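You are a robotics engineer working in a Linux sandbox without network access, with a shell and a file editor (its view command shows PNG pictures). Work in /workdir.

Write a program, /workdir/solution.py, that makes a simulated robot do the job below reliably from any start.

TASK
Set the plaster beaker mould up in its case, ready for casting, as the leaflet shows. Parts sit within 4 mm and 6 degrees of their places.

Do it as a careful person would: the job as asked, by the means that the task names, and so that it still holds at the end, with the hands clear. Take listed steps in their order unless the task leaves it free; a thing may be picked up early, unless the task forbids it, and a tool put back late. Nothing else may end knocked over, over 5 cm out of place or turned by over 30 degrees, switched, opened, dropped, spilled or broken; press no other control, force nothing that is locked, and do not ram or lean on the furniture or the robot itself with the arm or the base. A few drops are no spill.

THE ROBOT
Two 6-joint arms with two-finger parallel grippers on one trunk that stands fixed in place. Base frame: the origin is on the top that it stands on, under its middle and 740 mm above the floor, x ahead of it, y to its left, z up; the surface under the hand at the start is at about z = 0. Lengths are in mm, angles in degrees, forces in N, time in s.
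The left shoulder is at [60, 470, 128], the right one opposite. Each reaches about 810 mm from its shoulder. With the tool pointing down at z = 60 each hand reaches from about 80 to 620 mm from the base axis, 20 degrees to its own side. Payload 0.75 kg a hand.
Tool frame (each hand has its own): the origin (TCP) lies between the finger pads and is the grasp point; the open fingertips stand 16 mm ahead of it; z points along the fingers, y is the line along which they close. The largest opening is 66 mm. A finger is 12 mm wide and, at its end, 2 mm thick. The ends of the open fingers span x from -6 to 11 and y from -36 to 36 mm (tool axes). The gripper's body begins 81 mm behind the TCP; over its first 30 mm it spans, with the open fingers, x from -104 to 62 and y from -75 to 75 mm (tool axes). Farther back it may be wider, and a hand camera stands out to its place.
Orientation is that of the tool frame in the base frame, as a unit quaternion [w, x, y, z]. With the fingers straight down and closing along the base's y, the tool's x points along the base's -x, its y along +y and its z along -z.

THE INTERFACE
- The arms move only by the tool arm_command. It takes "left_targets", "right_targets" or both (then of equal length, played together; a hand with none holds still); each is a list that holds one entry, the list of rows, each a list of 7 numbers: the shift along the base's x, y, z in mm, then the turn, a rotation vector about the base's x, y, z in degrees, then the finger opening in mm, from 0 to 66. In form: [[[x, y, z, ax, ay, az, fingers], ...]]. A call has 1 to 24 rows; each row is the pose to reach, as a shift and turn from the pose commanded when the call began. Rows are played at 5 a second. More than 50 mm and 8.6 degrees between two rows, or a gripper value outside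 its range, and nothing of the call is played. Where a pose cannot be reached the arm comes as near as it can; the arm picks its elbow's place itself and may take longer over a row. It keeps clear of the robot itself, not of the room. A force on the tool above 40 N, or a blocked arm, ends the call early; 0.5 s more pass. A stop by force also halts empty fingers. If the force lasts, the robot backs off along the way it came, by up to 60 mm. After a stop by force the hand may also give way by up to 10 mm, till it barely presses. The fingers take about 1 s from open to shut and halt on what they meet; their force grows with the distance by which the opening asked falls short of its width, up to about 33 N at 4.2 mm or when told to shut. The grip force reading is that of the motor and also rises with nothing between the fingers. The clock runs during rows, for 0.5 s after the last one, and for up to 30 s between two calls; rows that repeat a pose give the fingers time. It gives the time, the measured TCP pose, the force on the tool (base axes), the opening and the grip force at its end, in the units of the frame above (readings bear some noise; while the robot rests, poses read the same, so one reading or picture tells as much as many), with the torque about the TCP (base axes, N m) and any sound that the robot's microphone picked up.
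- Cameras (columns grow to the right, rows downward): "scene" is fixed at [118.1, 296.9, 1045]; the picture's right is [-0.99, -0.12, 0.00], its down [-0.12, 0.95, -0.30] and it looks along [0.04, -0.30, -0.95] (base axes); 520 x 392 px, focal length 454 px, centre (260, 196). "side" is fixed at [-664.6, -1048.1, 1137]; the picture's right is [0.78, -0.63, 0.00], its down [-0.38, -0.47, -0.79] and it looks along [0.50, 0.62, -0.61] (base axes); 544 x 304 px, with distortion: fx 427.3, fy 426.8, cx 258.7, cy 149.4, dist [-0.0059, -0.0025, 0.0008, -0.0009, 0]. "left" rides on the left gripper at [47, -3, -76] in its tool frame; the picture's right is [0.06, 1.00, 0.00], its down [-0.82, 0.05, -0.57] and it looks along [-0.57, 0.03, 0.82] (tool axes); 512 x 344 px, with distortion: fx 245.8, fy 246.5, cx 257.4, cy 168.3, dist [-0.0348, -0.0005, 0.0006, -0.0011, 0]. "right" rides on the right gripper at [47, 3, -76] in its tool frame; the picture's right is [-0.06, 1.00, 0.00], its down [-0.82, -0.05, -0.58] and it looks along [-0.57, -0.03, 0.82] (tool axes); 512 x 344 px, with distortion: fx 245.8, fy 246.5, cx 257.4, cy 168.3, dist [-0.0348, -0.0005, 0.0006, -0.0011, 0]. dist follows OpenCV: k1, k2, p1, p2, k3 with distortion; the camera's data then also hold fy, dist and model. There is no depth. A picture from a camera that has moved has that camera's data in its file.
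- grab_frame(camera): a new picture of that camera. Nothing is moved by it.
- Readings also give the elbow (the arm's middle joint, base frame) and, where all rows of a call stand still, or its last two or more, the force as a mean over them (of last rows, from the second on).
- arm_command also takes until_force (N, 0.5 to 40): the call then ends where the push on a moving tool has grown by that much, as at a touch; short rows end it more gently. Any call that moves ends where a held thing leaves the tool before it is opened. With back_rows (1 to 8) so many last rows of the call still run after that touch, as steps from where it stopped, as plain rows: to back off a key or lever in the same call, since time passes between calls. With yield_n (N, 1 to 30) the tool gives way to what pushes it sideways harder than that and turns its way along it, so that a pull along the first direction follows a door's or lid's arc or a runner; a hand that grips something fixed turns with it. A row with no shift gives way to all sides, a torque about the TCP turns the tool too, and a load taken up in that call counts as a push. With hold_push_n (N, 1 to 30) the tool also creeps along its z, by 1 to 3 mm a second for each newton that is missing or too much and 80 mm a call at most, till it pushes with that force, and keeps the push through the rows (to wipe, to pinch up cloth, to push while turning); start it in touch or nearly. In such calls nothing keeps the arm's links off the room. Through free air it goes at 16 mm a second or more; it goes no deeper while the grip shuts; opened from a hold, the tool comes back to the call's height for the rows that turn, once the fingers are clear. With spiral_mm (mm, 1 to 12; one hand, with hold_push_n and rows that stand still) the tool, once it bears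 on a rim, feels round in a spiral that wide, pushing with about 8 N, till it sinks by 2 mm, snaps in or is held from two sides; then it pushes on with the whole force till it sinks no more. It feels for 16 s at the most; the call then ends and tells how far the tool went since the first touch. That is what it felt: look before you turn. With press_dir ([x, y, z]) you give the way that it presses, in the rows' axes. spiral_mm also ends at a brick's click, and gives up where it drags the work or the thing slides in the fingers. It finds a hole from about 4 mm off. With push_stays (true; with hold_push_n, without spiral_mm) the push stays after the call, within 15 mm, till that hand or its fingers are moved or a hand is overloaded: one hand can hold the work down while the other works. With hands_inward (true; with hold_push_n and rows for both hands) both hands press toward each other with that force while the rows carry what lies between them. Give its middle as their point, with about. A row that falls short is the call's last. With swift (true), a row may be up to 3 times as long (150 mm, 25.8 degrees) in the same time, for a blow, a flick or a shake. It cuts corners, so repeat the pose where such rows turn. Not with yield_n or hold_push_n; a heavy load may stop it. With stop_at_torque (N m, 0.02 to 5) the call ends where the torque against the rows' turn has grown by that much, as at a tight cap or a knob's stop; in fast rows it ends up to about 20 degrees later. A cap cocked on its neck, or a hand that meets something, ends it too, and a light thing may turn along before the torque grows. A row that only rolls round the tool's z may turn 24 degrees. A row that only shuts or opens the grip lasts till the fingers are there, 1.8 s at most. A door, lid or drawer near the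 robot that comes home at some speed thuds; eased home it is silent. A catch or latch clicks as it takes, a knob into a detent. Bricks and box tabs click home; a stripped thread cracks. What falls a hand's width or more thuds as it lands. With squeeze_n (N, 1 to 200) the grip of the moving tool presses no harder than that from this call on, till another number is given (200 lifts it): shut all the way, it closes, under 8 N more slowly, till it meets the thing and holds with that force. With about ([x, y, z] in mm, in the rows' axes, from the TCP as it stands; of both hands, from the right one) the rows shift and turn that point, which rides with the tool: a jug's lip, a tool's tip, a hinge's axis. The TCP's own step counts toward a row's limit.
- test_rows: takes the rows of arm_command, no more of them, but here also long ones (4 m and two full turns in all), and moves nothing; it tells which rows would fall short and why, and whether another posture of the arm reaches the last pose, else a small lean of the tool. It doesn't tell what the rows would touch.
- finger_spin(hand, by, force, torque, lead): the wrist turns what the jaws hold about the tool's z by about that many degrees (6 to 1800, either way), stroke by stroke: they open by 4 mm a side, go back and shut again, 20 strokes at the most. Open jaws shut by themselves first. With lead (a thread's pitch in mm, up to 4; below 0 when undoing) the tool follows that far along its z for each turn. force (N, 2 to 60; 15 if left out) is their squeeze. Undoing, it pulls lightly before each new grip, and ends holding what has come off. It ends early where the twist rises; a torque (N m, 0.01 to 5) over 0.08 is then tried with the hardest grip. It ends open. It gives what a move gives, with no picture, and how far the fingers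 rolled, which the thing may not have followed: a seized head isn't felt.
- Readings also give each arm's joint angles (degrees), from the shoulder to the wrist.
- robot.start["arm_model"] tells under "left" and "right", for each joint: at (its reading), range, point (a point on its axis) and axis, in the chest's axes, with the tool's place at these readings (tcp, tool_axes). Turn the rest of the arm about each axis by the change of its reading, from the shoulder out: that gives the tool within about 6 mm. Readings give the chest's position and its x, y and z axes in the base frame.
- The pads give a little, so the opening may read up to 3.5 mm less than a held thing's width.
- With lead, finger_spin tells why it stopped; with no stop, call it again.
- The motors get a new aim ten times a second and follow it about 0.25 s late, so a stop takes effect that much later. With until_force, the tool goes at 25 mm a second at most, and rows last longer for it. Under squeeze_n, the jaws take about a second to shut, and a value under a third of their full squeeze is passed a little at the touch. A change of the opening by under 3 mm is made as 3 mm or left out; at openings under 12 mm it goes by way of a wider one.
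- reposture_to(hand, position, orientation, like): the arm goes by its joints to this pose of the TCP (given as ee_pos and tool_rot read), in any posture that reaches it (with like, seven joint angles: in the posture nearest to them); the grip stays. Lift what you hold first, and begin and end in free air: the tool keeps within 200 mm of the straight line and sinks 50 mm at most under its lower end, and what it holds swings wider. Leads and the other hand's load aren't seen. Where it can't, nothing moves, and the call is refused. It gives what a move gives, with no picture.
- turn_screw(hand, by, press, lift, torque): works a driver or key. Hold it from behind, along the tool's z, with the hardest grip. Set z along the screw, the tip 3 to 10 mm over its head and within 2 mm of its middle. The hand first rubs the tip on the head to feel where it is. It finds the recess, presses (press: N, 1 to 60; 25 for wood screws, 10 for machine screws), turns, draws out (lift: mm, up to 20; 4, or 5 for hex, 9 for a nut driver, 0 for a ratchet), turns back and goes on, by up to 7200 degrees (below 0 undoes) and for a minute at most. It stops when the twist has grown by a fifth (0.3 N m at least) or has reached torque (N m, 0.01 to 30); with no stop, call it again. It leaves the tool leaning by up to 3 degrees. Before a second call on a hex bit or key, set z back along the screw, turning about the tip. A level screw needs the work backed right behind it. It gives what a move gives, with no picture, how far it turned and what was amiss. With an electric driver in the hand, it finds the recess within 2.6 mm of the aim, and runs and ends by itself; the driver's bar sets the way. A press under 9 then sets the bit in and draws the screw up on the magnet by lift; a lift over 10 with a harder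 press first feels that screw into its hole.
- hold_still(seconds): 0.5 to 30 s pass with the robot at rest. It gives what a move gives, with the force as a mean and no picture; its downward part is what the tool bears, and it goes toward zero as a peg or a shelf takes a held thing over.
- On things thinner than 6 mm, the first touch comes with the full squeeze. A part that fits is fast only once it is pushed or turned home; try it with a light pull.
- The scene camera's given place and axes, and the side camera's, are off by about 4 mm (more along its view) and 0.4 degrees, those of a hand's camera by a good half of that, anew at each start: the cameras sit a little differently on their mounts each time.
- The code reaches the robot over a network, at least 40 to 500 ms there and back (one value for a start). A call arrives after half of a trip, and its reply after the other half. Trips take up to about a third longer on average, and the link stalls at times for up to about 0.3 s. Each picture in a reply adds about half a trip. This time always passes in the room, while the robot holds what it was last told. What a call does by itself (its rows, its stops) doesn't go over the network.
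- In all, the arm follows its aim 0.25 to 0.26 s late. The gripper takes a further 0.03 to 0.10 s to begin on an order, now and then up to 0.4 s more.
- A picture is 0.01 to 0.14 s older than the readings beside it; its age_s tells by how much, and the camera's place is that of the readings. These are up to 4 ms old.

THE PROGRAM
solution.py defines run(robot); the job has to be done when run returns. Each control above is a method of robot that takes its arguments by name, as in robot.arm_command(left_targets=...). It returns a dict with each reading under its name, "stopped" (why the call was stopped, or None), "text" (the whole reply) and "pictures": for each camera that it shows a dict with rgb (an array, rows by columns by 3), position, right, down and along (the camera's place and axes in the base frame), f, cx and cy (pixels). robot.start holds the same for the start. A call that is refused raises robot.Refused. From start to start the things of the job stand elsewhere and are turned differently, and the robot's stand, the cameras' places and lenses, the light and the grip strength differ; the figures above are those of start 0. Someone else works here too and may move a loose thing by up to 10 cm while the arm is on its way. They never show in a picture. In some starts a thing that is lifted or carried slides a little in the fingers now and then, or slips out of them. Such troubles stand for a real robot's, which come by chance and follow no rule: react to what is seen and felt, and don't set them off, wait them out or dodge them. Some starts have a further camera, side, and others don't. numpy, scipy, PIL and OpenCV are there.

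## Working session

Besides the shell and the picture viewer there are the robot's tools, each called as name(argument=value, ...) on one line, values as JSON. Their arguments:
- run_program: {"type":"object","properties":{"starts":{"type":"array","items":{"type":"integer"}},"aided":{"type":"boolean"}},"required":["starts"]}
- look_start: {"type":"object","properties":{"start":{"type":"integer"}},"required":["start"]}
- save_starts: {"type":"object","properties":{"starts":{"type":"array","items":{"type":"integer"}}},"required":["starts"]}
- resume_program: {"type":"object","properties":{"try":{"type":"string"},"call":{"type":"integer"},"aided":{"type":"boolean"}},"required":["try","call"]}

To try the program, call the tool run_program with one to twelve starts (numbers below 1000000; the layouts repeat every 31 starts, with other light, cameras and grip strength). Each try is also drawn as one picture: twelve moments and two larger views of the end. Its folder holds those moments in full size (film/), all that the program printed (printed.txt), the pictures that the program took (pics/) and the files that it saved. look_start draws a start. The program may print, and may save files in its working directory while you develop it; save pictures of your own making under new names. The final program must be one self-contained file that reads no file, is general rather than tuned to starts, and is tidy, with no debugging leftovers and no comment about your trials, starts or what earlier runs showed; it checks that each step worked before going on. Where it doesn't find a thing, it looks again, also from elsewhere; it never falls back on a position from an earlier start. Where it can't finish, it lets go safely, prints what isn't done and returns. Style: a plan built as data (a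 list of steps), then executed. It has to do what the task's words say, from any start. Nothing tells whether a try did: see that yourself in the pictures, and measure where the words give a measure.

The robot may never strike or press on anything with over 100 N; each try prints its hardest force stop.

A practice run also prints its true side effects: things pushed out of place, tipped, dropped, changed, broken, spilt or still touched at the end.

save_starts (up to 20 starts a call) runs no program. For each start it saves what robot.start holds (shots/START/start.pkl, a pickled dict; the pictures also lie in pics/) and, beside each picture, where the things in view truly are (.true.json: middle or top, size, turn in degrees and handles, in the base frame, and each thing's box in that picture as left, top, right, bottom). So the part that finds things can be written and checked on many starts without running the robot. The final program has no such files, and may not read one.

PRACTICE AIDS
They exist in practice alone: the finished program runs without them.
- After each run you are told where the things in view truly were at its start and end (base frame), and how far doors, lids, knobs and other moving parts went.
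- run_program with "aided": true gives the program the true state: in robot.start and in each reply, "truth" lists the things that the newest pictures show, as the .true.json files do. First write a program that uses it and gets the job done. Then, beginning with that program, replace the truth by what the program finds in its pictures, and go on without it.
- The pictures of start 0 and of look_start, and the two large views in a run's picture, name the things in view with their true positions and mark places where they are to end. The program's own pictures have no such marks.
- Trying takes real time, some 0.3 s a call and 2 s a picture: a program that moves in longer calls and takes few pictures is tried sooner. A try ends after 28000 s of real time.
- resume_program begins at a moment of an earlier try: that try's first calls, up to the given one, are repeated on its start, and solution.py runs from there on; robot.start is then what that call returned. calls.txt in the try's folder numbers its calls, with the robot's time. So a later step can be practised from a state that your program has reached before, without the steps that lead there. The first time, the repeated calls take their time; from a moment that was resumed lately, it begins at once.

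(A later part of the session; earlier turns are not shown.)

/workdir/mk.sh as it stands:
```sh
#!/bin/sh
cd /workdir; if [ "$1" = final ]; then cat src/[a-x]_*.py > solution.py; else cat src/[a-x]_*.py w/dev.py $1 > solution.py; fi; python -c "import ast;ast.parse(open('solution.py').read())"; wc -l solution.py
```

```bash
cd /workdir && cat src/d_motion.py src/f_job.py
```

```text
# ---------------------------------------------------------------- moving an arm

WIDEST = 66


class Arm:
    """Brings an arm's joints to rest at wanted readings.

    Friction leaves each joint behind its command, by an amount that depends on the way it
    last turned. The commands lead by that lag, and the lag is learnt from every free move.
    """

    def __init__(self, robot, world, side):
        self.robot, self.world, self.side, self.hand = robot, world, side, world.hands[side]
        self.learnt = np.zeros((2, 6))
        self.command, self.opening = self.hand.joints, WIDEST
        self.load, self.width = None, None

    @property
    def gripping(self):
        """Whether the fingers stand about as far apart as the load is wide."""
        return 0.55 * self.width < self.hand.opening < self.width + 8

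    def lags(self, joints):
        """Reading less command, for joints that rise (first row) and for joints that fall."""
        frames = joint_frames(self.side, joints)
        elbow, wrist = ((inverse(frames[0]) @ frames[k])[0, 3] for k in (2, 3))
        sag = (0.75 * elbow + 1.25 * wrist) / 102 - 6
        return self.learnt + [[-0.12, 0.12 + 0.08 * sag, -0.12, -0.07, -0.16, -0.12],
                              [0.11, 2.15 + 0.25 * sag, 0.85, 0.12, 0.25, 0.18]]

    def anchor(self):
        """Gives the arm a known command, the one that holds it where it is."""
        self.command = np.clip(self.hand.joints - self.lags(self.hand.joints).mean(0), JOINTS_LOW, JOINTS_HIGH)
        tool = tool_at(self.side, self.command)
        x, y, z, w = Rotation.from_matrix(tool[:3, :3]).as_quat().tolist()
        self.world.read(self.robot.reposture_to(hand=self.side, position=tool[:3, 3].tolist(),
                                                orientation=[w, x, y, z]))

    def _step(self, start, end):
        start, end = tool_at(self.side, start), tool_at(self.side, end)
        return np.r_[end[:3, 3] - start[:3, 3], to_twist(end @ inverse(start))[3:]]

    def play(self, commands, **options):
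        """Plays joint commands, one a row, with more rows where a step would be too long."""
        rows = [self.command]
        for command in commands:
            step = self._step(rows[-1], command)
            count = 1 + int(max(np.linalg.norm(step[:3]) / 42, np.linalg.norm(step[3:]) / 7.4))
            rows += list(np.linspace(rows[-1], command, count + 1)[1:])
        for k in range(1, len(rows), 24):
            batch = rows[k:k + 24]
            targets = [[*self._step(self.command, row).tolist(), float(self.opening)] for row in batch]
            reply = self.robot.arm_command(**{f'{self.side}_targets': [targets]}, **options)
            self.world.read(reply)
            self.command = batch[-1]
            if reply['stopped'] or 'out of reach' in reply['text']:
                self.anchor()
                raise Setback(reply['stopped'] or f'the {self.side} arm fell short')

    def follow(self, path, learn=True):
        """Goes through a list of joint readings, and then rests every joint in the middle of its friction."""
        commands, at, command = [], self.hand.joints, self.command
        way = travelled = np.zeros(6)
        for joints in path:
            heading = np.where(abs(joints - at) > 0.015, np.sign(joints - at), 0)
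            rising, falling = self.lags(joints)
            lag = np.where(heading > 0, rising, falling)
            if not commands:
                command = np.where(heading, 0.25 * command + 0.75 * (at - lag), command)
                commands.append(command)
            command = np.where(heading, joints - lag, command)
            travelled = np.where(heading * way < 0, 0, travelled) + abs(heading * (joints - at))
            way, at = np.where(heading, heading, way), np.where(heading, joints, at)
            commands.append(command)
        self.play(commands + [command, command, np.where(way, at - self.lags(at).mean(0), command)])
        if learn:
            missed = np.clip(self.hand.joints - at, -1, 1) * (travelled > 0.4)
            self.learnt += missed * np.where([way > 0, way < 0], 0.5, 0.25)

    def swing(self, stops):
        """Goes by its joints from stop to stop, slowing at each."""
        path, at = [], self.hand.joints
        for stop in stops:
            length = max(np.linalg.norm(self._step(at, stop)[:3]) / 22, abs(stop - at).max() / 4.2)
            path += [at + (stop - at) * share for share in eased(length)]
            at = stop
        self.follow(path)

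    def _checked(self, path):
        if not all(within_limits(joints, 0.5) for joints in path):
            raise Setback(f'the {self.side} arm cannot reach that far')
        return path

    def slide(self, tools, pace=12, learn=True):
        """Takes the tool in straight lines through some true poses, by about this many mm a row."""
        path, at = [], self.hand.place
        for tool in tools:
            twist = to_twist(inverse(at) @ tool)
            length = max(np.linalg.norm(twist[:3]) / pace, np.linalg.norm(twist[3:]) / 3)
            path += [self.hand.joints_for(at @ from_twist(twist * share)) for share in eased(length)]
            at = tool
        self.follow(self._checked(path), learn)

    def sweep(self, tools):
        """Takes the tool through true poses, one a row."""
        self.follow(self._checked([self.hand.joints_for(tool) for tool in tools]), learn=False)

    def lift(self, height):
        """Raises the tool by this much, or as far as the arm reaches."""
        for rise in np.arange(height, 0, -8):
            if within_limits(self.hand.joints_for(shift(z=rise) @ self.hand.place), 3):
                return self.slide([shift(z=rise) @ self.hand.place])

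    def miss(self, tool, point, joints=None):
        """The shift of a point given in the tool's frame, and the turn, that are lacking to a pose."""
        at = self.hand.place if joints is None else self.hand.frames(joints)[-1]
        return np.r_[carry(tool, point) - carry(at, point), to_twist(tool @ inverse(at))[3:]]

    def _trimmed(self, joints, tool, point):
        """The posture with a point of the tool brought over its place, by the joints that have little friction."""
        fine, frames = np.eye(6)[:, [0, 3, 4, 5]], self.hand.frames(joints)
        weights = np.diag(1 / np.array([0.15, 0.15, 5, 0.7, 0.7, 0.2]))
        gain = adjoint(shift(*-carry(frames[-1], point))) @ joint_twists(frames) @ fine
        return joints + fine @ np.linalg.lstsq(weights @ gain, weights @ self.miss(tool, point, joints), rcond=None)[0]

    def trim(self, tool, point, near):
        """Brings a point of the tool this near to the upright through its place at a pose."""
        for _ in range(3):
            miss = self.miss(tool, point)
            if np.hypot(*miss[:2]) < near and abs(miss[5]) < near:
                break
            self.follow([self._trimmed(self.hand.joints, tool, point)], learn=False)

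    def steer(self, tools, point):
        """Leads a point of the tool through poses, one a row, that differ mainly in their height."""
        levels = [self.hand.joints_for(shift(z=self.miss(tool, point)[2]) @ self.hand.place) for tool in tools]
        path = [self._trimmed(joints, tool, point) for joints, tool in zip(levels, tools)]
        self.follow(self._checked(path), learn=False)

    def set_fingers(self, opening, **options):
        self.opening = min(opening, WIDEST)
        self.play([self.command] * 7, **options)


def eased(length):
    """Shares of a way that start and end slowly, a few more than its length in rows."""
    if length < 1e-3:
        return []
    return (1 - np.cos(np.linspace(0, np.pi, 2 + int(length + min(length, 2))))[1:]) / 2


# ---------------------------------------------------------------- the job

@dataclass(frozen=True, eq=False)
class Step:
    what: str
    kind: Kind
    seat: np.ndarray     # in the frame of the case, whose y points away from the robot


COLLAR_LEVEL = FLOOR + SIDE_HEIGHT
PLAN = [
    Step('the foot piece into the recess', FOOT, standing(0, 0, 0, FLOOR - PEG_HEIGHT)),
    Step('the near side piece into the case', SIDE, standing(0, 0, 0, FLOOR)),
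    Step('the right side piece into the case', SIDE, standing(0, 0, 90, FLOOR)),
    Step('the far side piece into the case', SIDE, standing(0, 0, 180, FLOOR)),
    Step('the left side piece into the case', SIDE, standing(0, 0, 270, FLOOR)),
    Step('the near collar half onto the keys', COLLAR, standing(0, 0, 0, COLLAR_LEVEL)),
    Step('the far collar half onto the keys', COLLAR, standing(0, 0, 180, COLLAR_LEVEL)),
    Step('the band onto the shoulders', BAND, standing(0, 0, 0, FLOOR + SHOULDER_HEIGHT)),
    Step('the filling cup into the collar', CUP, standing(0, 0, 0, COLLAR_LEVEL + COLLAR_HEIGHT - SPIGOT_HEIGHT)),
]
SETBACKS_A_STEP, MOVES_A_STEP = 10, 6
VIGOURS = (1, 1.3, 1.7, 1, 2.2, 0.6, 1.5)
SEARCH_POINTS = [(10, -240), (10, 240), (130, 0), (400, 0), *itertools.product((200, 430), (-400, -200, 200, 400))]


def sits_at(part, seat):
    """Whether a part in the case is at a seat, with a margin to the task's 4 mm and 6 degrees."""
    middle = part.kind.shape.middle
    error, period = inverse(seat) @ part.pose, part.kind.period or 1e-3
    twisted = (yaw_of(error) + period / 2) % period - period / 2
    return np.linalg.norm(carry(error, middle) - middle) < 3.2 and np.hypot(lean_of(error), twisted) < 4


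class Job:
    def __init__(self, robot):
        self.robot, self.world = robot, World(robot.start)
        self.arms = [Arm(robot, self.world, side) for side in SHOULDERS]
        self.planner = Planner(self.world, self.arms)
        self.seated, self.watcher = {}, None
        self.started = self.calibrated = False

    # ---- seeing

    def snap(self, name):
        return self.world.take_in(name, self.robot.grab_frame(camera=name)['pictures'][name])

    def views(self, arm):
        """New views from an arm's camera and from a watching one."""
        return {looker.side: self.snap(looker.side) for looker in (arm, self.watcher) if looker}

    def inspect(self, name, barred=()):
        """Takes a picture, drops from the world what is no longer there, and looks for what is missing."""
        world, view = self.world, self.snap(name)
        matches = world.track(view, name)
        if name == 'scene' and matches[world.case].bad:
            world.loosen(world.case, ON_TABLE * (30, 30, 1, 1, 1, 8))
            matches = world.track(view, name, world.case)
        for thing, match in matches.items():
            if match.bad and (name == 'scene' or match.samples > 80) and not thing.parent and thing is not world.case:
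                world.forget(thing)
        if world.missing:
            world.find_missing(view, name, barred)
            world.track(view, name)

    def survey(self):
        """Finds everything: from above, and with the hands' cameras what is hidden there or in doubt."""
        world = self.world
        self.inspect('scene', barred=world.lost_at)
        for x, y in world.lost_at + sorted(SEARCH_POINTS, key=world.share_in_sight) if world.missing else ():
            arm = self.arms[0 if y > 0 else 1]
            if self.reach(arm, [joints for _, joints in self.planner.viewpoints(arm, (x, y, 30), 200)]):
                self.inspect(arm.side)
                self.travel(arm, PARKED[arm.side])
            if not world.missing:
                break
        if world.missing:
            self.inspect('scene')
        if world.missing:
            raise Setback('not found: ' + ', '.join(thing.kind.name for thing in world.missing))

    def look_closely(self, part):
        """Finds a fallen part anew with a hand's camera, which shows how it lies."""
        middle = part.middle
        arm = self.arms[0 if middle[1] > 0 else 1]
        for joints in self.planner.round_about(arm, middle, 190):
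            if self.reach(arm, [joints]):
                if part.pose is not None:
                    self.world.forget(part)
                self.inspect(arm.side)
                if part.pose is not None:
                    return self.withdraw()
        raise Setback(f'the fallen {part.kind.name} is not seen well')

    def calibrate(self):
        """Each hand looks at the case from several sides, which shows the errors of its arm."""
        for arm in self.arms:
            postures = self.planner.round_about(arm, carry(self.world.case.place, (0, 0, RIM)), 170)
            for joints in sorted(postures, key=lambda posture: posture[5]):
                if self.reach(arm, [joints]):
                    self.inspect(arm.side)
            self.travel(arm, PARKED[arm.side])
        self.calibrated = True

    def check_free(self, arm, part):
        """Looks whether a part that no hand holds is where it is thought to be, and after a loss which way up."""
        world, views, freedom = self.world, self.views(arm), np.ones(6) if part.parent else ON_TABLE
        if not world.refit(views, part, [freedom, 4 * freedom]).good:
            world.forget(part)
            raise Setback(f'the {part.kind.name} is not where it was')
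        for name, view in views.items():
            if part.last_seen and part.kind in UNDERSIDES and world.mend_way_up(view, name, part):
                raise Setback(f'the {part.kind.name} is the other way up')

    def check_held(self, arm, strict=True):
        """Looks how the load sits in the fingers now."""
        world, part = self.world, arm.load
        if not arm.gripping:
            raise Setback(f'the {part.kind.name} is not in the fingers')
        spreads, pivot = np.outer((1, 3, 7), IN_FINGERS), arm.hand.place @ FINGER_TIP
        if world.refit(self.views(arm), part, spreads, pivot).sharp < 0.33 and strict:
            raise Setback(f'the {part.kind.name} sits oddly in the fingers')

    # ---- moving

    def reach(self, arm, postures):
        """Takes an arm to the first of some postures to which it has a clear way; tells whether there is one."""
        for joints in postures[:6]:
            stops = self.planner.route(arm, joints)
            if stops:
                arm.swing(stops)
                return True
        return False

    def travel(self, arm, joints):
        if not self.reach(arm, [joints]):
            raise Setback(f'the {arm.side} arm has no clear way')

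    def watch(self, transfer):
        """Posts the idle hand where its camera sees the seat, if it can get to such a place."""
        idle = next(arm for arm in self.arms if arm is not transfer.arm)
        if self.reach(idle, self.planner.watchpoints(idle, transfer)):
            self.watcher = idle

    def pick(self, transfer):
        arm, part, grip = transfer.arm, transfer.part, transfer.grip
        handling, tip = HANDLING[part.kind], FINGER_TIP[:3, 3]
        arm.opening = opening_for(transfer.width)
        self.travel(arm, arm.hand.joints_for(above(part.kind, part.place, grip, 30)))
        self.check_free(arm, part)
        arm.slide([above(part.kind, part.place, grip, 8)])
        self.check_free(arm, part)
        arm.trim(above(part.kind, part.place, grip, 8), tip, 1.5)
        for _ in range(3):
            arm.slide([part.place @ grip], pace=8, learn=False)
            short = -arm.miss(part.place @ grip, tip)[2]
            if not 2 < abs(short) < 7:
                break
        if short > 4:
            raise Setback(f'the fingers do not get round the {part.kind.name}')
        arm.trim(part.place @ grip, tip, 0.8)
        arm.set_fingers(0, squeeze_n=handling.squeeze)
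        lift = handling.way_in.approach[-1][2] + 10 if part.parent else 25
        self.world.put(part, arm.hand, part.place)
        self.world.loosen(part, (0.4, 0.4, 0.1, 1.3, 0.5, 1), part.place @ shift(*part.kind.base.mean(0)))
        arm.load, arm.width = part, transfer.width
        arm.lift(lift)
        self.check_held(arm)

    def scoop_up(self, part, scoop):
        arm = scoop.arm
        arm.opening = WIDEST
        self.travel(arm, arm.hand.joints_for(scoop.stops[0]))
        self.check_free(arm, part)
        scoop = replace(scoop, source=part.place)
        _, before, under, around = scoop.stops
        for tool in (before, before, under):
            arm.slide([shift(z=-4) @ tool], pace=8, learn=False)
        steep = max(scoop.steepness - 3, 48)
        arm.sweep([scoop.tool(share * (steep - 8), 6 + 4 * share) for share in eased(16)])
        arm.set_fingers(42)
        arm.slide([scoop.tool(steep, 10, 26, 42), around], pace=4, learn=False)
        arm.set_fingers(0, squeeze_n=HANDLING[SIDE].squeeze)
        self.world.put(part, arm.hand, arm.hand.place @ scoop.held)
        self.world.loosen(part, 3 * IN_FINGERS, arm.hand.place)
        arm.load, arm.width = part, HANDLING[SIDE].width
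        arm.lift(30)
        self.check_held(arm, strict=False)

    def stand_up(self, part):
        """Stands a lying side piece on the table; first shoves it to where a hand can get under it."""
        for _ in range(4):
            scoop = self.planner.scoop(part, part.place)
            if scoop:
                self.scoop_up(part, scoop)
                return self.place(self.planner.way_down(scoop.arm))
            shove = self.planner.shove(part)
            if not shove:
                break
            shove.arm.opening = WIDEST
            self.travel(shove.arm, shove.arm.hand.joints_for(shove.tools[0]))
            shove.arm.slide(shove.tools[1:2], learn=False)
            shove.arm.sweep(shove.tools[1:])
            self.world.put(part, None, shove.move @ part.place)
            self.withdraw()
            self.look_closely(part)
        raise Setback('no hand can get under the fallen side piece')

    def lower(self, transfer, stops, vigour, bias):
        """Takes the load down through some stops, and looks where it has got to."""
        shifts = swaying(transfer.offsets.mean(0), np.multiply(stops, (vigour, vigour, 1, vigour)) + (*bias, 0, 0))
        transfer.arm.steer([transfer.tool(offset) for offset in shifts], transfer.lead)
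        self.check_held(transfer.arm, strict=bool(transfer.bed))

    def sink(self, transfer, vigour, bias):
        """Lowers the load into its seat; tells whether it got there, or stopped or tipped on something."""
        *stages, last = transfer.way_in.stages
        for stops in stages:
            self.lower(transfer, stops, vigour, bias)
            if transfer.offsets[:, 2].max() > stops[-1][2] + 5.5 or transfer.lean > 3:
                return False
        self.lower(transfer, last, vigour, bias)
        if 1.6 < transfer.offsets[:, 2].mean() < 6 and transfer.lean < 3:
            self.lower(transfer, [(0, 0, -5, 1.2)], vigour, bias)
        return transfer.offsets[:, 2].mean() < 2.4

    def place(self, transfer):
        """Sets the load down. Where it catches and tips, the next try keeps toward its low side."""
        arm, part, approach = transfer.arm, transfer.part, transfer.way_in.approach
        self.travel(arm, arm.hand.joints_for(transfer.tool(approach[0])))
        if arm.gripping:
            self.watch(transfer)
        self.check_held(arm, strict=bool(transfer.bed))
        bias, leeway = np.zeros(2), 1 if transfer.bed else 3
        for vigour in VIGOURS:
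            arm.slide([transfer.tool(offset) for offset in approach[1:]])
            self.check_held(arm, strict=bool(transfer.bed))
            miss = arm.miss(transfer.tool(approach[-1]), transfer.lead) / leeway
            if np.hypot(*miss[:2]) < 4 and miss[2] < 6 and np.linalg.norm(miss[3:]) < 2:
                arm.trim(transfer.tool(approach[-1]), transfer.lead, 0.8 * leeway)
                if self.sink(transfer, vigour, bias) or not transfer.bed:
                    return self.release(transfer)
                bias = 0.5 * bias + np.clip(20 * (inverse(transfer.goal()) @ part.place)[:2, 2], -1, 1)
            arm.lift(approach[-2][2] + 4 - transfer.offsets[:, 2].min())
        raise Setback(f'the {part.kind.name} does not go into its place')

    def release(self, transfer):
        arm, part, world = transfer.arm, transfer.part, self.world
        arm.set_fingers(arm.hand.opening + 12)
        arm.load = None
        world.put(part, transfer.bed, transfer.goal())
        for thing in world.known:
            if transfer.bed and transfer.bed in (thing, thing.parent):
                world.loosen(thing, (0.6, 0.6, 0.05, 0.05, 0.05, 0.3))
        arm.lift(carry(part.place, part.kind.shape.corners)[:, 2].max() + 30 - (arm.hand.place @ FINGER_TIP)[2, 3])
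        self.check_free(arm, part)

    def withdraw(self):
        """Leaves both hands empty and parked, whatever they were at."""
        self.watcher = None
        for arm in sorted(self.arms, key=lambda arm: bool(arm.load)):
            if arm.load and not arm.gripping:
                arm.set_fingers(max(arm.hand.opening, arm.width) + 12)
                self.world.forget(arm.load)
                arm.load = None
            if abs(arm.hand.joints - PARKED[arm.side]).max() > 5:
                arm.lift(min(190 - arm.hand.place[2, 3], 64))
                if arm.load:
                    self.place(self.planner.way_down(arm))
                self.travel(arm, PARKED[arm.side])

    def let_go(self):
        """Lowers whatever is still held onto what lies under it, and opens the hand."""
        for arm in self.arms:
            if arm.load:
                arm.slide([shift(z=-self.planner.room_below(arm)) @ arm.hand.place], learn=False)
                arm.set_fingers(arm.hand.opening + 12)
                self.world.put(arm.load, None, arm.load.place)
                arm.load = None
            arm.lift(80)

    def start(self):
        """Learns how the hands' cameras sit, and takes the arms out of the view from above."""
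        for arm in self.arms:
            self.world.fit_fingers(self.world.take_in(arm.side, self.robot.start['pictures'][arm.side]), arm.side)
            arm.anchor()
            arm.swing(raised(arm.side, arm.hand.joints, 350, 420)[1:] + [PARKED[arm.side]])
        self.started = True

    def candidates(self, step):
        """The parts to choose from for a step: one that is astray in the case comes first, and a fallen one last."""
        parts = [thing for thing in self.world.known if thing.kind is step.kind and thing not in self.seated.values()]
        return [part for part in parts if part.parent] or [part for part in parts if not part.rest.tipped] or parts

    def attempt(self, step):
        """Brings a part to the step's seat, by way of the table if one arm cannot do it alone."""
        if not self.started:
            self.start()
        if not self.calibrated:
            self.withdraw()
            self.survey()
            self.calibrate()
        for _ in range(MOVES_A_STEP):
            self.withdraw()
            self.survey()
            parts = self.candidates(step)
            if parts[0].rest.tipped and parts[0].found_by == 'scene':
                self.look_closely(parts[0])
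            elif parts[0].rest.tipped and step.kind is SIDE:
                self.stand_up(parts[0])
            else:
                transfer = self.planner.transfer(parts, step.seat)
                self.pick(transfer)
                self.place(transfer)
                if transfer.bed and sits_at(transfer.part, step.seat):
                    self.seated[step] = transfer.part
                    return
        raise Setback(f'the {step.kind.name} does not stay in its place')

    def persist(self, action):
        """Tries an action again after each setback; tells whether it came to its end."""
        for _ in range(SETBACKS_A_STEP):
            try:
                action()
                return True
            except (Setback, self.robot.Refused) as trouble:
                print(f'Setback: {trouble}')
        return False


def run(robot):
    job = Job(robot)
    for step in PLAN:
        if step not in job.seated and not job.persist(lambda: job.attempt(step)):
            break
    if not job.persist(job.withdraw):
        job.persist(job.let_go)
    for step in PLAN:
        print('Done:' if step in job.seated else 'NOT done:', step.what)
```

```bash
cd /workdir && cat src/e_planning.py
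```

```text
# ---------------------------------------------------------------- choosing grips and ways

@dataclass(frozen=True, eq=False)
class WayIn:
    """A part's way to a seat, in shifts from that seat."""
    approach: list       # from where it hovers to where it is about to enter
    stages: list         # each a list of stops (x, y, z, sway on the way there); it is looked at after each stage


@dataclass(frozen=True, eq=False)
class Handling:
    """How a kind of part is held and set in."""
    grips: list          # x, y and z of the fingertips on the part, and the turn of the hand
    width: float         # of the part between the fingers
    squeeze: float
    way_in: WayIn
    hollow: bool = False  # one finger lies in a hollow


def round_grips(height):
    return [(0, 0, height, yaw) for yaw in range(0, 360, 30)]


def grips_about(points, axis, widths):
    """Poses of the tool from all sides on some points of a part, each with the width between the fingers.

    The widths are given by the turn, about an axis, of the line along which the fingers close.
    """
    return [(shift(*point) @ turn(axis, roll) @ turn('y', pitch) @ shift(z=4) @ inverse(FINGER_TIP), width)
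            for point in points for roll, width in widths.items() for pitch in range(0, 360, 15)]


HOME = (0, 0, -2, 0)
HANDLING = {
    FOOT: Handling(round_grips(11), 49, 200, WayIn([(0, 0, 60), (0, 0, 14)], [[(0, 0, 10, 0), (0, 0, -2, 1.3)]])),
    # A side piece keeps inward to pass the case's rim, and then outward to pass the foot piece.
    SIDE: Handling([(0, -41, 55, yaw) for yaw in (0, 180)], 22.5, 200,
                   WayIn([(0, -20, 62), (0, -2, 53), (0, 0, 42)],
                         [[(0, 2.5, 38, 0), (0, 2.5, 22.5, 2.4)], [(0, -2, 17, 0), (0, -2, 7, 0.8), HOME]]),
                   hollow=True),
    COLLAR: Handling([(0, -34, 7, yaw) for yaw in (0, 180)], 27.3, 200,
                     WayIn([(0, -12, 42), (0, -1, 26), (0, -0.2, 12)], [[(0, 0, 7, 0), (0, 0, -2, 0.8)]]), hollow=True),
    BAND: Handling([(x, 0, 13, yaw) for x in (-70, 70) for yaw in (0, 180)], 13, 200,
                   WayIn([(0, 0, 70), (0, 0, 50)], [[(0, 0, 32, 1.8)], [(0, 0, 23, 0), (0, 0, 11, 1.2), HOME]])),
    CUP: Handling(round_grips(28), 54, 12, WayIn([(0, 0, 42), (0, 0, 19)], [[(0, 0, 6, 1.3), HOME]])),
}
TURNING_GRIPS = {
    FOOT: grips_about([(0, 0, 14.5)], 'z', dict.fromkeys(range(0, 360, 30), 49)),
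    CUP: grips_about([(0, 0, 33)], 'z', dict.fromkeys(range(0, 360, 30), 54)),
    COLLAR: grips_about([(x, -23.75, 12) for x in (-34, 34)], 'x', {0: 47.5, 90: 24, 180: 47.5, 270: 24}),
}
ONTO_TABLE = WayIn([(0, 0, 45), (0, 0, 12)], [[HOME]])
TILTS = (0, 8, -8, 16, -16, 24, -24, 32, -32, 40, -40)
STEEPNESSES = (38, 45, 55)
SHOVES = [(length, length * curve) for length in (40, 70, 110) for curve in (0, 0.25, -0.25, 0.5, -0.5)]
WATCHING = [(-40, 170), (-28, 180), (-55, 190), (-35, 230), (-52, 250), (-20, 260), (-45, 320)]   # tilt, distance
CELLS = sorted((cell for cell in itertools.product(range(80, 440, 30), range(-330, 331, 30))
                if from_shoulders(cell)[0] > 230), key=lambda cell: from_shoulders(cell)[1])
OWN_BASE = Obstacles([(Shape(turned([(100, -128), (100, -48)], count=16)), np.eye(4))]
                     + [(shape, np.eye(4)) for shape in ARM_BASE[3:4]])
PARKED = {side: joints_for(side, shift(250, y, 300) @ DOWN) for side, y in (('left', 500), ('right', -500))}


@dataclass(frozen=True, eq=False)
class Transfer:
    """One arm's taking of a part to a seat, which is given in the frame of its bed or of the base."""
    arm: Arm
    part: Thing
    grip: np.ndarray     # the tool's pose in the part's frame
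    width: float
    bed: Thing
    seat: np.ndarray
    way_in: WayIn

    def goal(self, offset=(0, 0, 0)):
        return self.bed.place @ self.seat @ shift(*offset) if self.bed else shift(*offset) @ self.seat

    def tool(self, offset=(0, 0, 0)):
        """Where the tool must be to hold the part, as it now sits in the fingers, at a shift from its seat."""
        return self.goal(offset) @ inverse(self.part.pose)

    @property
    def lead(self):
        """The middle of the held part's bottom, in the tool's frame."""
        return carry(self.part.pose, self.part.kind.base.mean(0) * (1, 1, 0))

    @property
    def offsets(self):
        """The shifts from the seat of some points round the part's bottom."""
        shifts = carry(self.part.place, self.part.kind.base) - carry(self.goal(), self.part.kind.base)
        return shifts @ self.goal()[:3, :3] if self.bed else shifts

    @property
    def lean(self):
        return lean_of(self.part.place @ inverse(self.goal()))


def swaying(start, stops):
    """Shifts, a row apart, that lead through stops. Toward a stop with a sway they go slowly, and circle."""
    shifts = []
    for *stop, sway in stops:
        count = 2 + int(abs(stop[2] - start[2]) / (0.55 if sway else 3))
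        radii = sway * np.minimum(np.minimum(np.arange(count) + 1, np.arange(count)[::-1]) / 3, 1)
        shifts += list(np.linspace(start, stop, count + 1)[1:] + ring(arc(radii[:, None], 45, 45 * count, count), 0))
        start = stop
    return shifts


def grips_for(kind):
    """The tool's poses on an upright part.

    The tool tilts about a point between its tips and the part's top, so that the fingers stay in the middle.
    """
    grips = []
    for tilt, (x, y, z, yaw) in itertools.product(TILTS, HANDLING[kind].grips):
        aside = -0.5 * (kind.top[0, 2] - z) * np.tan(tilt * RADIAN) * HANDLING[kind].hollow
        grips.append(standing(x, y, yaw, z) @ DOWN @ shift(-aside) @ turn('y', tilt) @ inverse(FINGER_TIP))
    return grips


def above(kind, pose, grip, height):
    """The tool at a grip on a part, raised till the fingertips are this high over the part."""
    top, tool = carry(pose, kind.shape.corners)[:, 2].max(), pose @ grip
    return shift(z=top + height - (tool @ FINGER_TIP)[2, 3]) @ tool


@dataclass(frozen=True, eq=False)
class Scoop:
    """A way of taking up a lying side piece, which is too wide for the fingers.

    The slanted, open hand slides one fingertip under the top end, raises that end till
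    the piece is as steep as the fingers, and then goes on round its wall.
    """
    arm: Arm
    source: np.ndarray   # the pose of the lying piece
    steepness: float
    tilt: float
    yaw: float

    @property
    def on_its_back(self):
        return self.source[2, 1] > 0

    def raised(self, angle):
        """The pose of the piece when it is tipped up on its bottom edge."""
        hinge = shift(y=-51.7 if self.on_its_back else -18.1)
        return self.source @ hinge @ turn('x', -angle if self.on_its_back else angle) @ inverse(hinge)

    def tool(self, angle=0.0, ahead=0.0, depth=0.0, opening=WIDEST):
        """The tool's pose with the piece tipped up on the lower finger, moved ahead and deeper along the piece."""
        end, lip = self.raised(self.steepness), (0, -47.5 if self.on_its_back else -32.3, SIDE_HEIGHT)
        tool = pose_from(end[:3, :3], (0, 0, 0)) @ shift(y=opening / 2 * (1 if self.on_its_back else -1))
        tool = tool @ turn('z', self.yaw) @ DOWN @ turn('y', self.tilt) @ inverse(FINGER_TIP)
        sunk = carry(self.source, lip)[2] + min(carry(pose, shape.corners)[:, 2].min()
                                                for shape, pose in gripper_solids(tool, opening)[:2])
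        forward = -unit(self.source[:3, 2] * (1, 1, 0))
        return shift(*carry(self.raised(angle), lip) + ahead * forward - (sunk / end[2, 2] + depth) * end[:3, 2]) @ tool

    @property
    def held(self):
        """About the pose of the piece in the tool's frame, once it is gripped."""
        return inverse(self.tool(self.steepness, 0, 22, 17)) @ self.raised(self.steepness)

    @property
    def stops(self):
        """Over the table before the piece, on the table, under the piece, and round its wall."""
        return [shift(z=50) @ self.tool(ahead=-18), self.tool(ahead=-18), self.tool(ahead=6),
                self.tool(self.steepness - 5, 10, 26, 42)]


@dataclass(frozen=True, eq=False)
class Shove:
    """A push of a lying piece along an arc, with both fingers of the open hand at one of its edges."""
    arm: Arm
    tools: list
    move: np.ndarray     # of the piece, in the base frame


def along_arc(frame, length, bend):
    """The moves, a row apart, that take a frame ahead along its x while turning it."""
    count = int(length / 7)
    step = turn('z', bend / count / 2) @ shift(length / count) @ turn('z', bend / count / 2)
    return [frame @ np.linalg.matrix_power(step, k) @ inverse(frame) for k in range(count + 1)]


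def opening_for(width):
    return min(width + 15, WIDEST)


def strain(hand, tools, opening=WIDEST):
    """A cost that grows as the joints near their limits, or the hand its arm's base; infinite beyond them."""
    cost = 0.0
    for tool in tools:
        joints = hand.joints_for(tool)
        room, gap = np.minimum(joints - JOINTS_LOW, JOINTS_HIGH - joints), np.inf
        if room.min() > 4 and from_shoulders(tool[:3, 3])[0] < 280:
            gap = OWN_BASE.gap(gripper_solids(shift(*-SHOULDERS[hand.side]) @ tool_at(hand.side, joints), opening))
        if room.min() < 4 or gap < 9:
            return np.inf
        cost = max(cost, 4 * (ramp(-room / (10, 10, 25, 10, 10, 12), -1, 0) ** 2).sum() + 0.7 * max(24 - gap, 0))
    return cost


def nearness(gap):
    """A cost that grows as the hand comes near to something."""
    return np.inf if gap < 2.5 else 12 * max(1 - gap / 22, 0) ** 2


def slanting(kind, pose, grip):
    """A cost for the slant of the hand on a part that rests at some pose; infinite if it cannot be held so."""
    tool = pose @ grip
    if tool[2, 2] > -0.4 or abs(tool[2, 1]) > 0.2:
        return np.inf
    gap = Obstacles([TABLE, (kind.shape, pose)]).gap(gripper_solids(tool, 0)[2:])
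    return ((180 - lean_of(tool)) / 35) ** 2 + nearness(gap - 5)


def gaze(point, yaw, tilt, distance):
    """A pose of the tool from which its camera has a point in the free half of its picture."""
    return shift(*point) @ turn('z', yaw) @ DOWN @ turn('y', tilt) @ shift(40, 0, -distance)


def raised(side, joints, height, radius):
    """Two postures that draw the wrist up to a height over the shoulder, and then in to a radius.

    Where the arm's length draws the wrist inward as it rises, the hand leans out to stay over its place.
    """
    frames = joint_frames(side, joints)
    plane, (out, _, level) = frames[0], (inverse(frames[0]) @ frames[3])[:3, 3]
    hand, height = shift(-out, 0, -level) @ inverse(plane) @ frames[-1], max(height, level)
    reach = min(out, np.sqrt(max(585, np.hypot(out, level)) ** 2 - height ** 2))
    tools = [shift(reach, 0, height) @ turn('y', (reach - out) / (HAND_LENGTH + 40) / RADIAN) @ hand,
             shift(min(radius, reach), 0, height) @ hand]
    return [np.clip(joints_for(side, plane @ tool), JOINTS_LOW + 2, JOINTS_HIGH - 2) for tool in tools]


class Planner:
    def __init__(self, world, arms):
        self.world, self.arms = world, arms
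        self.tried = []

    def obstacles(self, arm, without=(), table=False):
        things = [thing for thing in self.world.known if thing not in without and thing.parent is not arm.hand]
        others = [solid for other in self.arms if other is not arm for solid in other.hand.solids()]
        own_base = SHOULDERS[arm.side]
        fixtures = [solid for solid in FIXTURES if not np.array_equal(solid[1][:3, 3], own_base)]
        return Obstacles([(thing.kind.shape, thing.place) for thing in things] + others + fixtures + [TABLE] * table)

    @staticmethod
    def body(arm, joints, opening=None):
        """The hand with its forearm and its load."""
        solids = arm.hand.solids(joints, opening)[:-len(UPPER_ARM)]
        if arm.load:
            solids.append((arm.load.kind.shape, arm.hand.frames(joints)[-1] @ arm.load.pose))
        return solids

    def route(self, arm, goal):
        """Stops in joint space that lead to a posture, clear of everything; None if there are none."""
        obstacles, start = self.obstacles(arm, table=True), arm.hand.joints
        ends = [(arm.hand.frames(joints)[-1][:3, 3], obstacles.gap(self.body(arm, joints))) for joints in (start, goal)]

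        def spare(joints):
            at = arm.hand.frames(joints)[-1][:3, 3]
            needed = min([30] + [gap - 3 + 0.2 * np.linalg.norm(at - end) for end, gap in ends])
            return obstacles.gap(self.body(arm, joints)) - needed

        best = (-12, None)
        for radius, height in itertools.product((600, 380), (0, 200, 250, 300, 350, 400)):
            up, down = (raised(arm.side, joints, height, radius) for joints in (start, goal))
            stops = [start, *up, *down[::-1], goal]
            worst = np.inf
            for joints in (joints for a, b in zip(stops, stops[1:])
                           for joints in np.linspace(a, b, 2 + int(abs(b - a).max() / 3))):
                worst = min(worst, spare(joints))
                if worst <= best[0]:
                    break
            else:
                best = (worst, stops[1:])
            if best[0] >= 0:
                break
        return best[1]

    def viewpoints(self, arm, point, distance):
        """Postures from which a hand sees a point, the easiest first, each with the turn of the hand."""
        obstacles, found = self.obstacles(arm, table=True), []
        for tilt, yaw in itertools.product((0, -15, 15, -30, 30), range(0, 360, 30)):
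            tool = gaze(point, yaw, tilt, distance)
            cost = strain(arm.hand, [tool]) + (tilt / 20) ** 2
            if cost < np.inf and tool[2, 3] > 145:
                joints = arm.hand.joints_for(tool)
                if obstacles.gap(self.body(arm, joints)) > 40:
                    found.append((cost, yaw, joints))
        return [(yaw, joints) for _, yaw, joints in sorted(found, key=first)]

    def round_about(self, arm, point, distance):
        """Up to four postures from which a hand sees a point from different sides."""
        chosen = {}
        for yaw, joints in self.viewpoints(arm, point, distance):
            if all(abs((yaw - other + 180) % 360 - 180) >= 60 for other in chosen):
                chosen[yaw] = joints
        return list(chosen.values())[:4]

    def watchpoints(self, watcher, transfer):
        """Postures from which the idle hand sees the part enter its seat, out of the other's way; the best first."""
        arm, part, approach = transfer.arm, transfer.part, transfer.way_in.approach
        tools = [transfer.tool(offset) for offset in [(0, 0, 0), (0, 0, 100), approach[0], approach[-1]]]
        busy = [arm.hand.solids(arm.hand.joints_for(tool)) for tool in tools]
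        others = [(thing.kind.shape, thing.place) for thing in self.world.known if thing is not part]
        worker, room = Obstacles(sum(busy, [])), self.obstacles(watcher, table=True)
        probes = carry(transfer.goal(approach[-1]), along_outline(part.kind.base, 30)[0])
        found = []
        for (tilt, distance), yaw in itertools.product(WATCHING, range(0, 360, 15)):
            tool = gaze(probes.mean(0) + (0, 0, 12), yaw, tilt, distance)
            cost = strain(watcher.hand, [tool])
            if cost < 2:
                joints = watcher.hand.joints_for(tool)
                body = self.body(watcher, joints)
                if room.gap(body) > 30 and worker.gap(body) > 45:
                    eye = inverse(tool @ self.world.cameras[watcher.side].pose)
                    blockers = Blockers([(shape, eye @ pose) for shape, pose in others + busy[-1]])
                    found.append((blockers.hide(carry(eye, probes)).mean() + 0.1 * cost + distance / 250, joints))
        return [joints for _, joints in sorted(found, key=first)]

    def _crowding(self, transfer, source):
        """A cost for how near the hand comes to other things where it takes the part and leaves it."""
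        arm, part, grip = transfer.arm, transfer.part, transfer.grip
        mould = [thing for thing in self.world.known if self.world.case in (thing, thing.parent)]
        opening = opening_for(transfer.width)
        gaps = []
        for bed, tool in ((part.parent, source @ grip), (part.parent, above(part.kind, source, grip, 30)),
                          (transfer.bed, transfer.goal() @ grip)):
            body = self.body(arm, arm.hand.joints_for(tool), opening)
            gaps.append(self.obstacles(arm, [part] + mould * bool(bed)).gap(body))
        neighbours = [(SIDE.shape, thing.place) for thing in mould if thing.kind is SIDE and thing is not part]
        if transfer.bed and part.kind is SIDE and neighbours and Obstacles(neighbours).gap(body) < -1:
            return np.inf
        return nearness(min(gaps))

    def _staleness(self, arm, part, grip):
        """A cost for taking a part in a way that has been tried before."""
        return sum(0.7 + 2 * np.allclose(old.grip, grip) for old in self.tried if (old.arm, old.part) == (arm, part))

    def _cheapest(self, sources, bed, seat, way_in):
        """The best transfer to a seat of one of some parts, each given with its pose, and its cost."""
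        options = []
        for arm, (part, source) in itertools.product(self.arms, sources):
            kind, width = part.kind, HANDLING[part.kind].width
            for grip in grips_for(kind):
                slant = 180 - lean_of(grip)
                cost = (slant / (12 if HANDLING[kind].hollow else 16)) ** 2 + self._staleness(arm, part, grip)
                cost += strain(arm.hand, [source @ grip, above(kind, source, grip, 30)], opening_for(width))
                for like in kind.like_turns if cost < np.inf else ():
                    transfer = Transfer(arm, part, grip, width, bed, seat @ like, way_in)
                    hover, goal = transfer.goal(way_in.approach[0]), transfer.goal()
                    tools = [hover @ grip, goal @ grip, above(kind, goal, grip, 30)]
                    options.append((cost + strain(arm.hand, tools), transfer, source))
        best = np.inf, None
        for cost, transfer, source in sorted(options, key=first):
            if cost >= best[0]:
                break
            best = min(best, (cost + self._crowding(transfer, source), transfer), key=first)
        return best

    def free_spots(self, part, rest, cells=CELLS):
        """Poses on the table, well clear of everything; by default those in the middle of both arms' reach first."""
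        others = [(thing.kind.shape, thing.place) for thing in self.world.known if thing is not part]
        obstacles = Obstacles(others + FIXTURES)
        for (x, y), yaw in itertools.product(cells, range(0, rest.period or 1, 45)):
            pose = standing(x, y, yaw) @ rest.pose
            if obstacles.gap([(part.kind.shape, pose)]) > 28:
                yield pose

    def _awkwardness(self, arm, part, pose, grip, width):
        """A cost for taking or leaving a part with some grip at a pose on the table."""
        cost = slanting(part.kind, pose, grip)
        tools = [pose @ grip, above(part.kind, pose, grip, 30)] if cost < np.inf else []
        cost += strain(arm.hand, tools, opening_for(width))
        if cost == np.inf:
            return cost
        bodies = [arm.hand.solids(arm.hand.joints_for(tool), opening_for(width)) for tool in tools]
        return cost + nearness(self.obstacles(arm, [part]).gap(sum(bodies, [])))

    def way_down(self, arm):
        """A transfer of an arm's load to a free spot on the table, upright if that can be."""
        part, grip = arm.load, inverse(arm.load.pose)
        for rest in RESTS[part.kind]:
            for spot, like in itertools.product(self.free_spots(part, rest), part.kind.like_turns):
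                if self._awkwardness(arm, part, spot @ like, grip, arm.width) < 5:
                    return Transfer(arm, part, grip, arm.width, None, spot @ like, ONTO_TABLE)
        raise Setback(f'there is no room to set the {part.kind.name} down')

    def _takings(self, part, pose, rest):
        """The cost, arm, grip and width of the ways of taking a part at a pose so that it can be left in a rest."""
        kind = part.kind
        for grip, width in TURNING_GRIPS[kind]:
            if slanting(kind, pose, grip) < 8 and any(slanting(kind, rest.pose @ like, grip) < 8
                                                      for like in kind.like_turns):
                for arm in self.arms:
                    cost = self._awkwardness(arm, part, pose, grip, width)
                    if cost < 14:
                        yield cost + self._staleness(arm, part, grip), arm, grip, width

    def _turning(self, part):
        """A transfer that leaves a part upright on a free spot, or else where it can be turned upright next."""
        rests, cells = RESTS[part.kind], sorted(CELLS, key=lambda cell: np.hypot(*(cell - part.middle[:2])))
        for rank, rest in enumerate(rests):
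            takings, best = sorted(self._takings(part, part.place, rest), key=first)[:16], (np.inf, None)
            for count, spot in enumerate(self.free_spots(part, rest, cells) if takings else ()):
                if best[0] < 7 + count / 12 or count > 400:
                    break
                ways = [(cost + self._awkwardness(arm, part, spot @ like, grip, width),
                         Transfer(arm, part, grip, width, None, spot @ like, ONTO_TABLE))
                        for cost, arm, grip, width in takings for like in part.kind.like_turns]
                cost, transfer = min(ways, key=first)
                if rank and cost < best[0]:
                    onward = [way[0] for better in rests[:rank] for way in self._takings(part, transfer.seat, better)]
                    cost += min(onward, default=np.inf)
                best = min(best, (cost, transfer), key=first)
            if best[1]:
                return best[1]

    def room_below(self, arm):
        """How far an arm can go straight down before it or its load touches something."""
        obstacles = self.obstacles(arm, table=True)
        for depth in itertools.count(0, 2):
            joints = arm.hand.joints_for(shift(z=-depth - 2) @ arm.hand.place)
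            if not within_limits(joints, 1) or obstacles.gap(self.body(arm, joints)) < -2:
                return depth

    def scoop(self, part, source, room=4):
        """The best way of scooping up a side piece that lies at this pose; None if there is none."""
        options = []
        for arm, steepness, tilt, yaw in itertools.product(self.arms, STEEPNESSES, TILTS, (0, 180)):
            scoop = Scoop(arm, source, steepness, tilt, yaw)
            options.append((strain(arm.hand, scoop.stops) + (tilt / 16) ** 2 + abs(steepness - 45) / 8, scoop))
        for cost, scoop in sorted(options, key=first):
            if cost == np.inf:
                return None
            arm, obstacles = scoop.arm, self.obstacles(scoop.arm, [part])
            bodies = [self.body(arm, arm.hand.joints_for(tool), WIDEST) for tool in scoop.stops]
            if all(obstacles.gap(body) > room and Obstacles([TABLE]).gap(body[2:]) > 8 for body in bodies):
                return scoop

    def _pushing(self, part, frame, moves):
        """A shove that makes these moves of a part, from behind a frame on the table under it, or else None."""
        piece = Obstacles([(part.kind.shape, part.place)])
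        for tilt, yaw, arm in itertools.product((0, 15, -15, 30, -30), (0, 180), self.arms):
            tool = frame @ standing(-90, 0, yaw, 8) @ DOWN @ turn('y', tilt) @ inverse(FINGER_TIP)
            for _ in range(3):
                tool = shift(*frame[:3, 0] * piece.gap(gripper_solids(tool, WIDEST)[:2])) @ tool
            start, obstacles = shift(*-9 * frame[:3, 0]) @ tool, self.obstacles(arm, [part])
            tools = [shift(z=55) @ start, start] + [move @ tool for move in moves] + [moves[-1] @ start]
            if strain(arm.hand, tools) < 5 and all(
                    obstacles.gap(self.body(arm, arm.hand.joints_for(tool), WIDEST)) > 4 for tool in tools):
                return Shove(arm, tools, moves[-1])

    def shove(self, part):
        """A shove after which a lying side piece can be scooped up, or else one that takes it into the open."""
        obstacles = Obstacles([(thing.kind.shape, thing.place) for thing in self.world.known if thing is not part]
                              + FIXTURES)
        best = -np.inf, None
        for (length, bend), heading in itertools.product(SHOVES, range(0, 360, 90)):
            frame = standing(*part.middle[:2], yaw_of(part.place) + heading)
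            moves = along_arc(frame, length, bend)
            gaps = [obstacles.gap([(part.kind.shape, move @ part.place)]) for move in moves]
            x, y, _ = carry(moves[-1], part.middle)
            inland = min(x - 30, 560 - x, 520 - abs(y))
            shove = inland > 0 and min(gaps) > min(gaps[0], 8) - 4 and self._pushing(part, frame, moves)
            if shove and self.scoop(part, moves[-1] @ part.place, 12):
                return shove
            if shove and min(gaps[-1], inland) > best[0]:
                best = min(gaps[-1], inland), shove
        return best[1]

    def _toward(self, parts, seat):
        """The best transfer, with its cost, straight to a seat in the case or to where the other arm takes over."""
        case, way_in = self.world.case, HANDLING[parts[0].kind].way_in
        sources = [(part, part.place) for part in parts]
        best = self._cheapest(sources, case, seat, way_in)
        for spot in itertools.islice(self.free_spots(parts[0], parts[0].rest), 60):
            if best[0] < 7:
                break
            onward = 4 + self._cheapest([(parts[0], spot)], case, seat, way_in)[0]
            if onward < best[0]:
                cost, relay = self._cheapest(sources, None, spot, ONTO_TABLE)
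                best = min(best, (cost + onward, relay), key=first)
        return best

    def transfer(self, parts, seat):
        """The next transfer toward a seat. A part that has fallen, or lies by an arm's base, is first put right."""
        part = parts[0]
        cost, transfer = (np.inf, None) if part.rest.tipped else self._toward(parts, seat)
        if part.kind in TURNING_GRIPS and (not transfer or cost > 8 and from_shoulders(part.middle)[0] < 200):
            transfer = self._turning(part) or transfer
        if not transfer:
            raise Setback(f'no arm can take a {part.kind.name} to its place')
        self.tried.append(transfer)
        return transfer
```

```bash
cd /workdir && ./mk.sh final && ls -d */ | head -30; ls -d */031_start64* 031_start64* 2>/dev/null
```

```text
2034 solution.py
pics/
runs/
shots/
src/
start0/
w/
runs/031_start64
```

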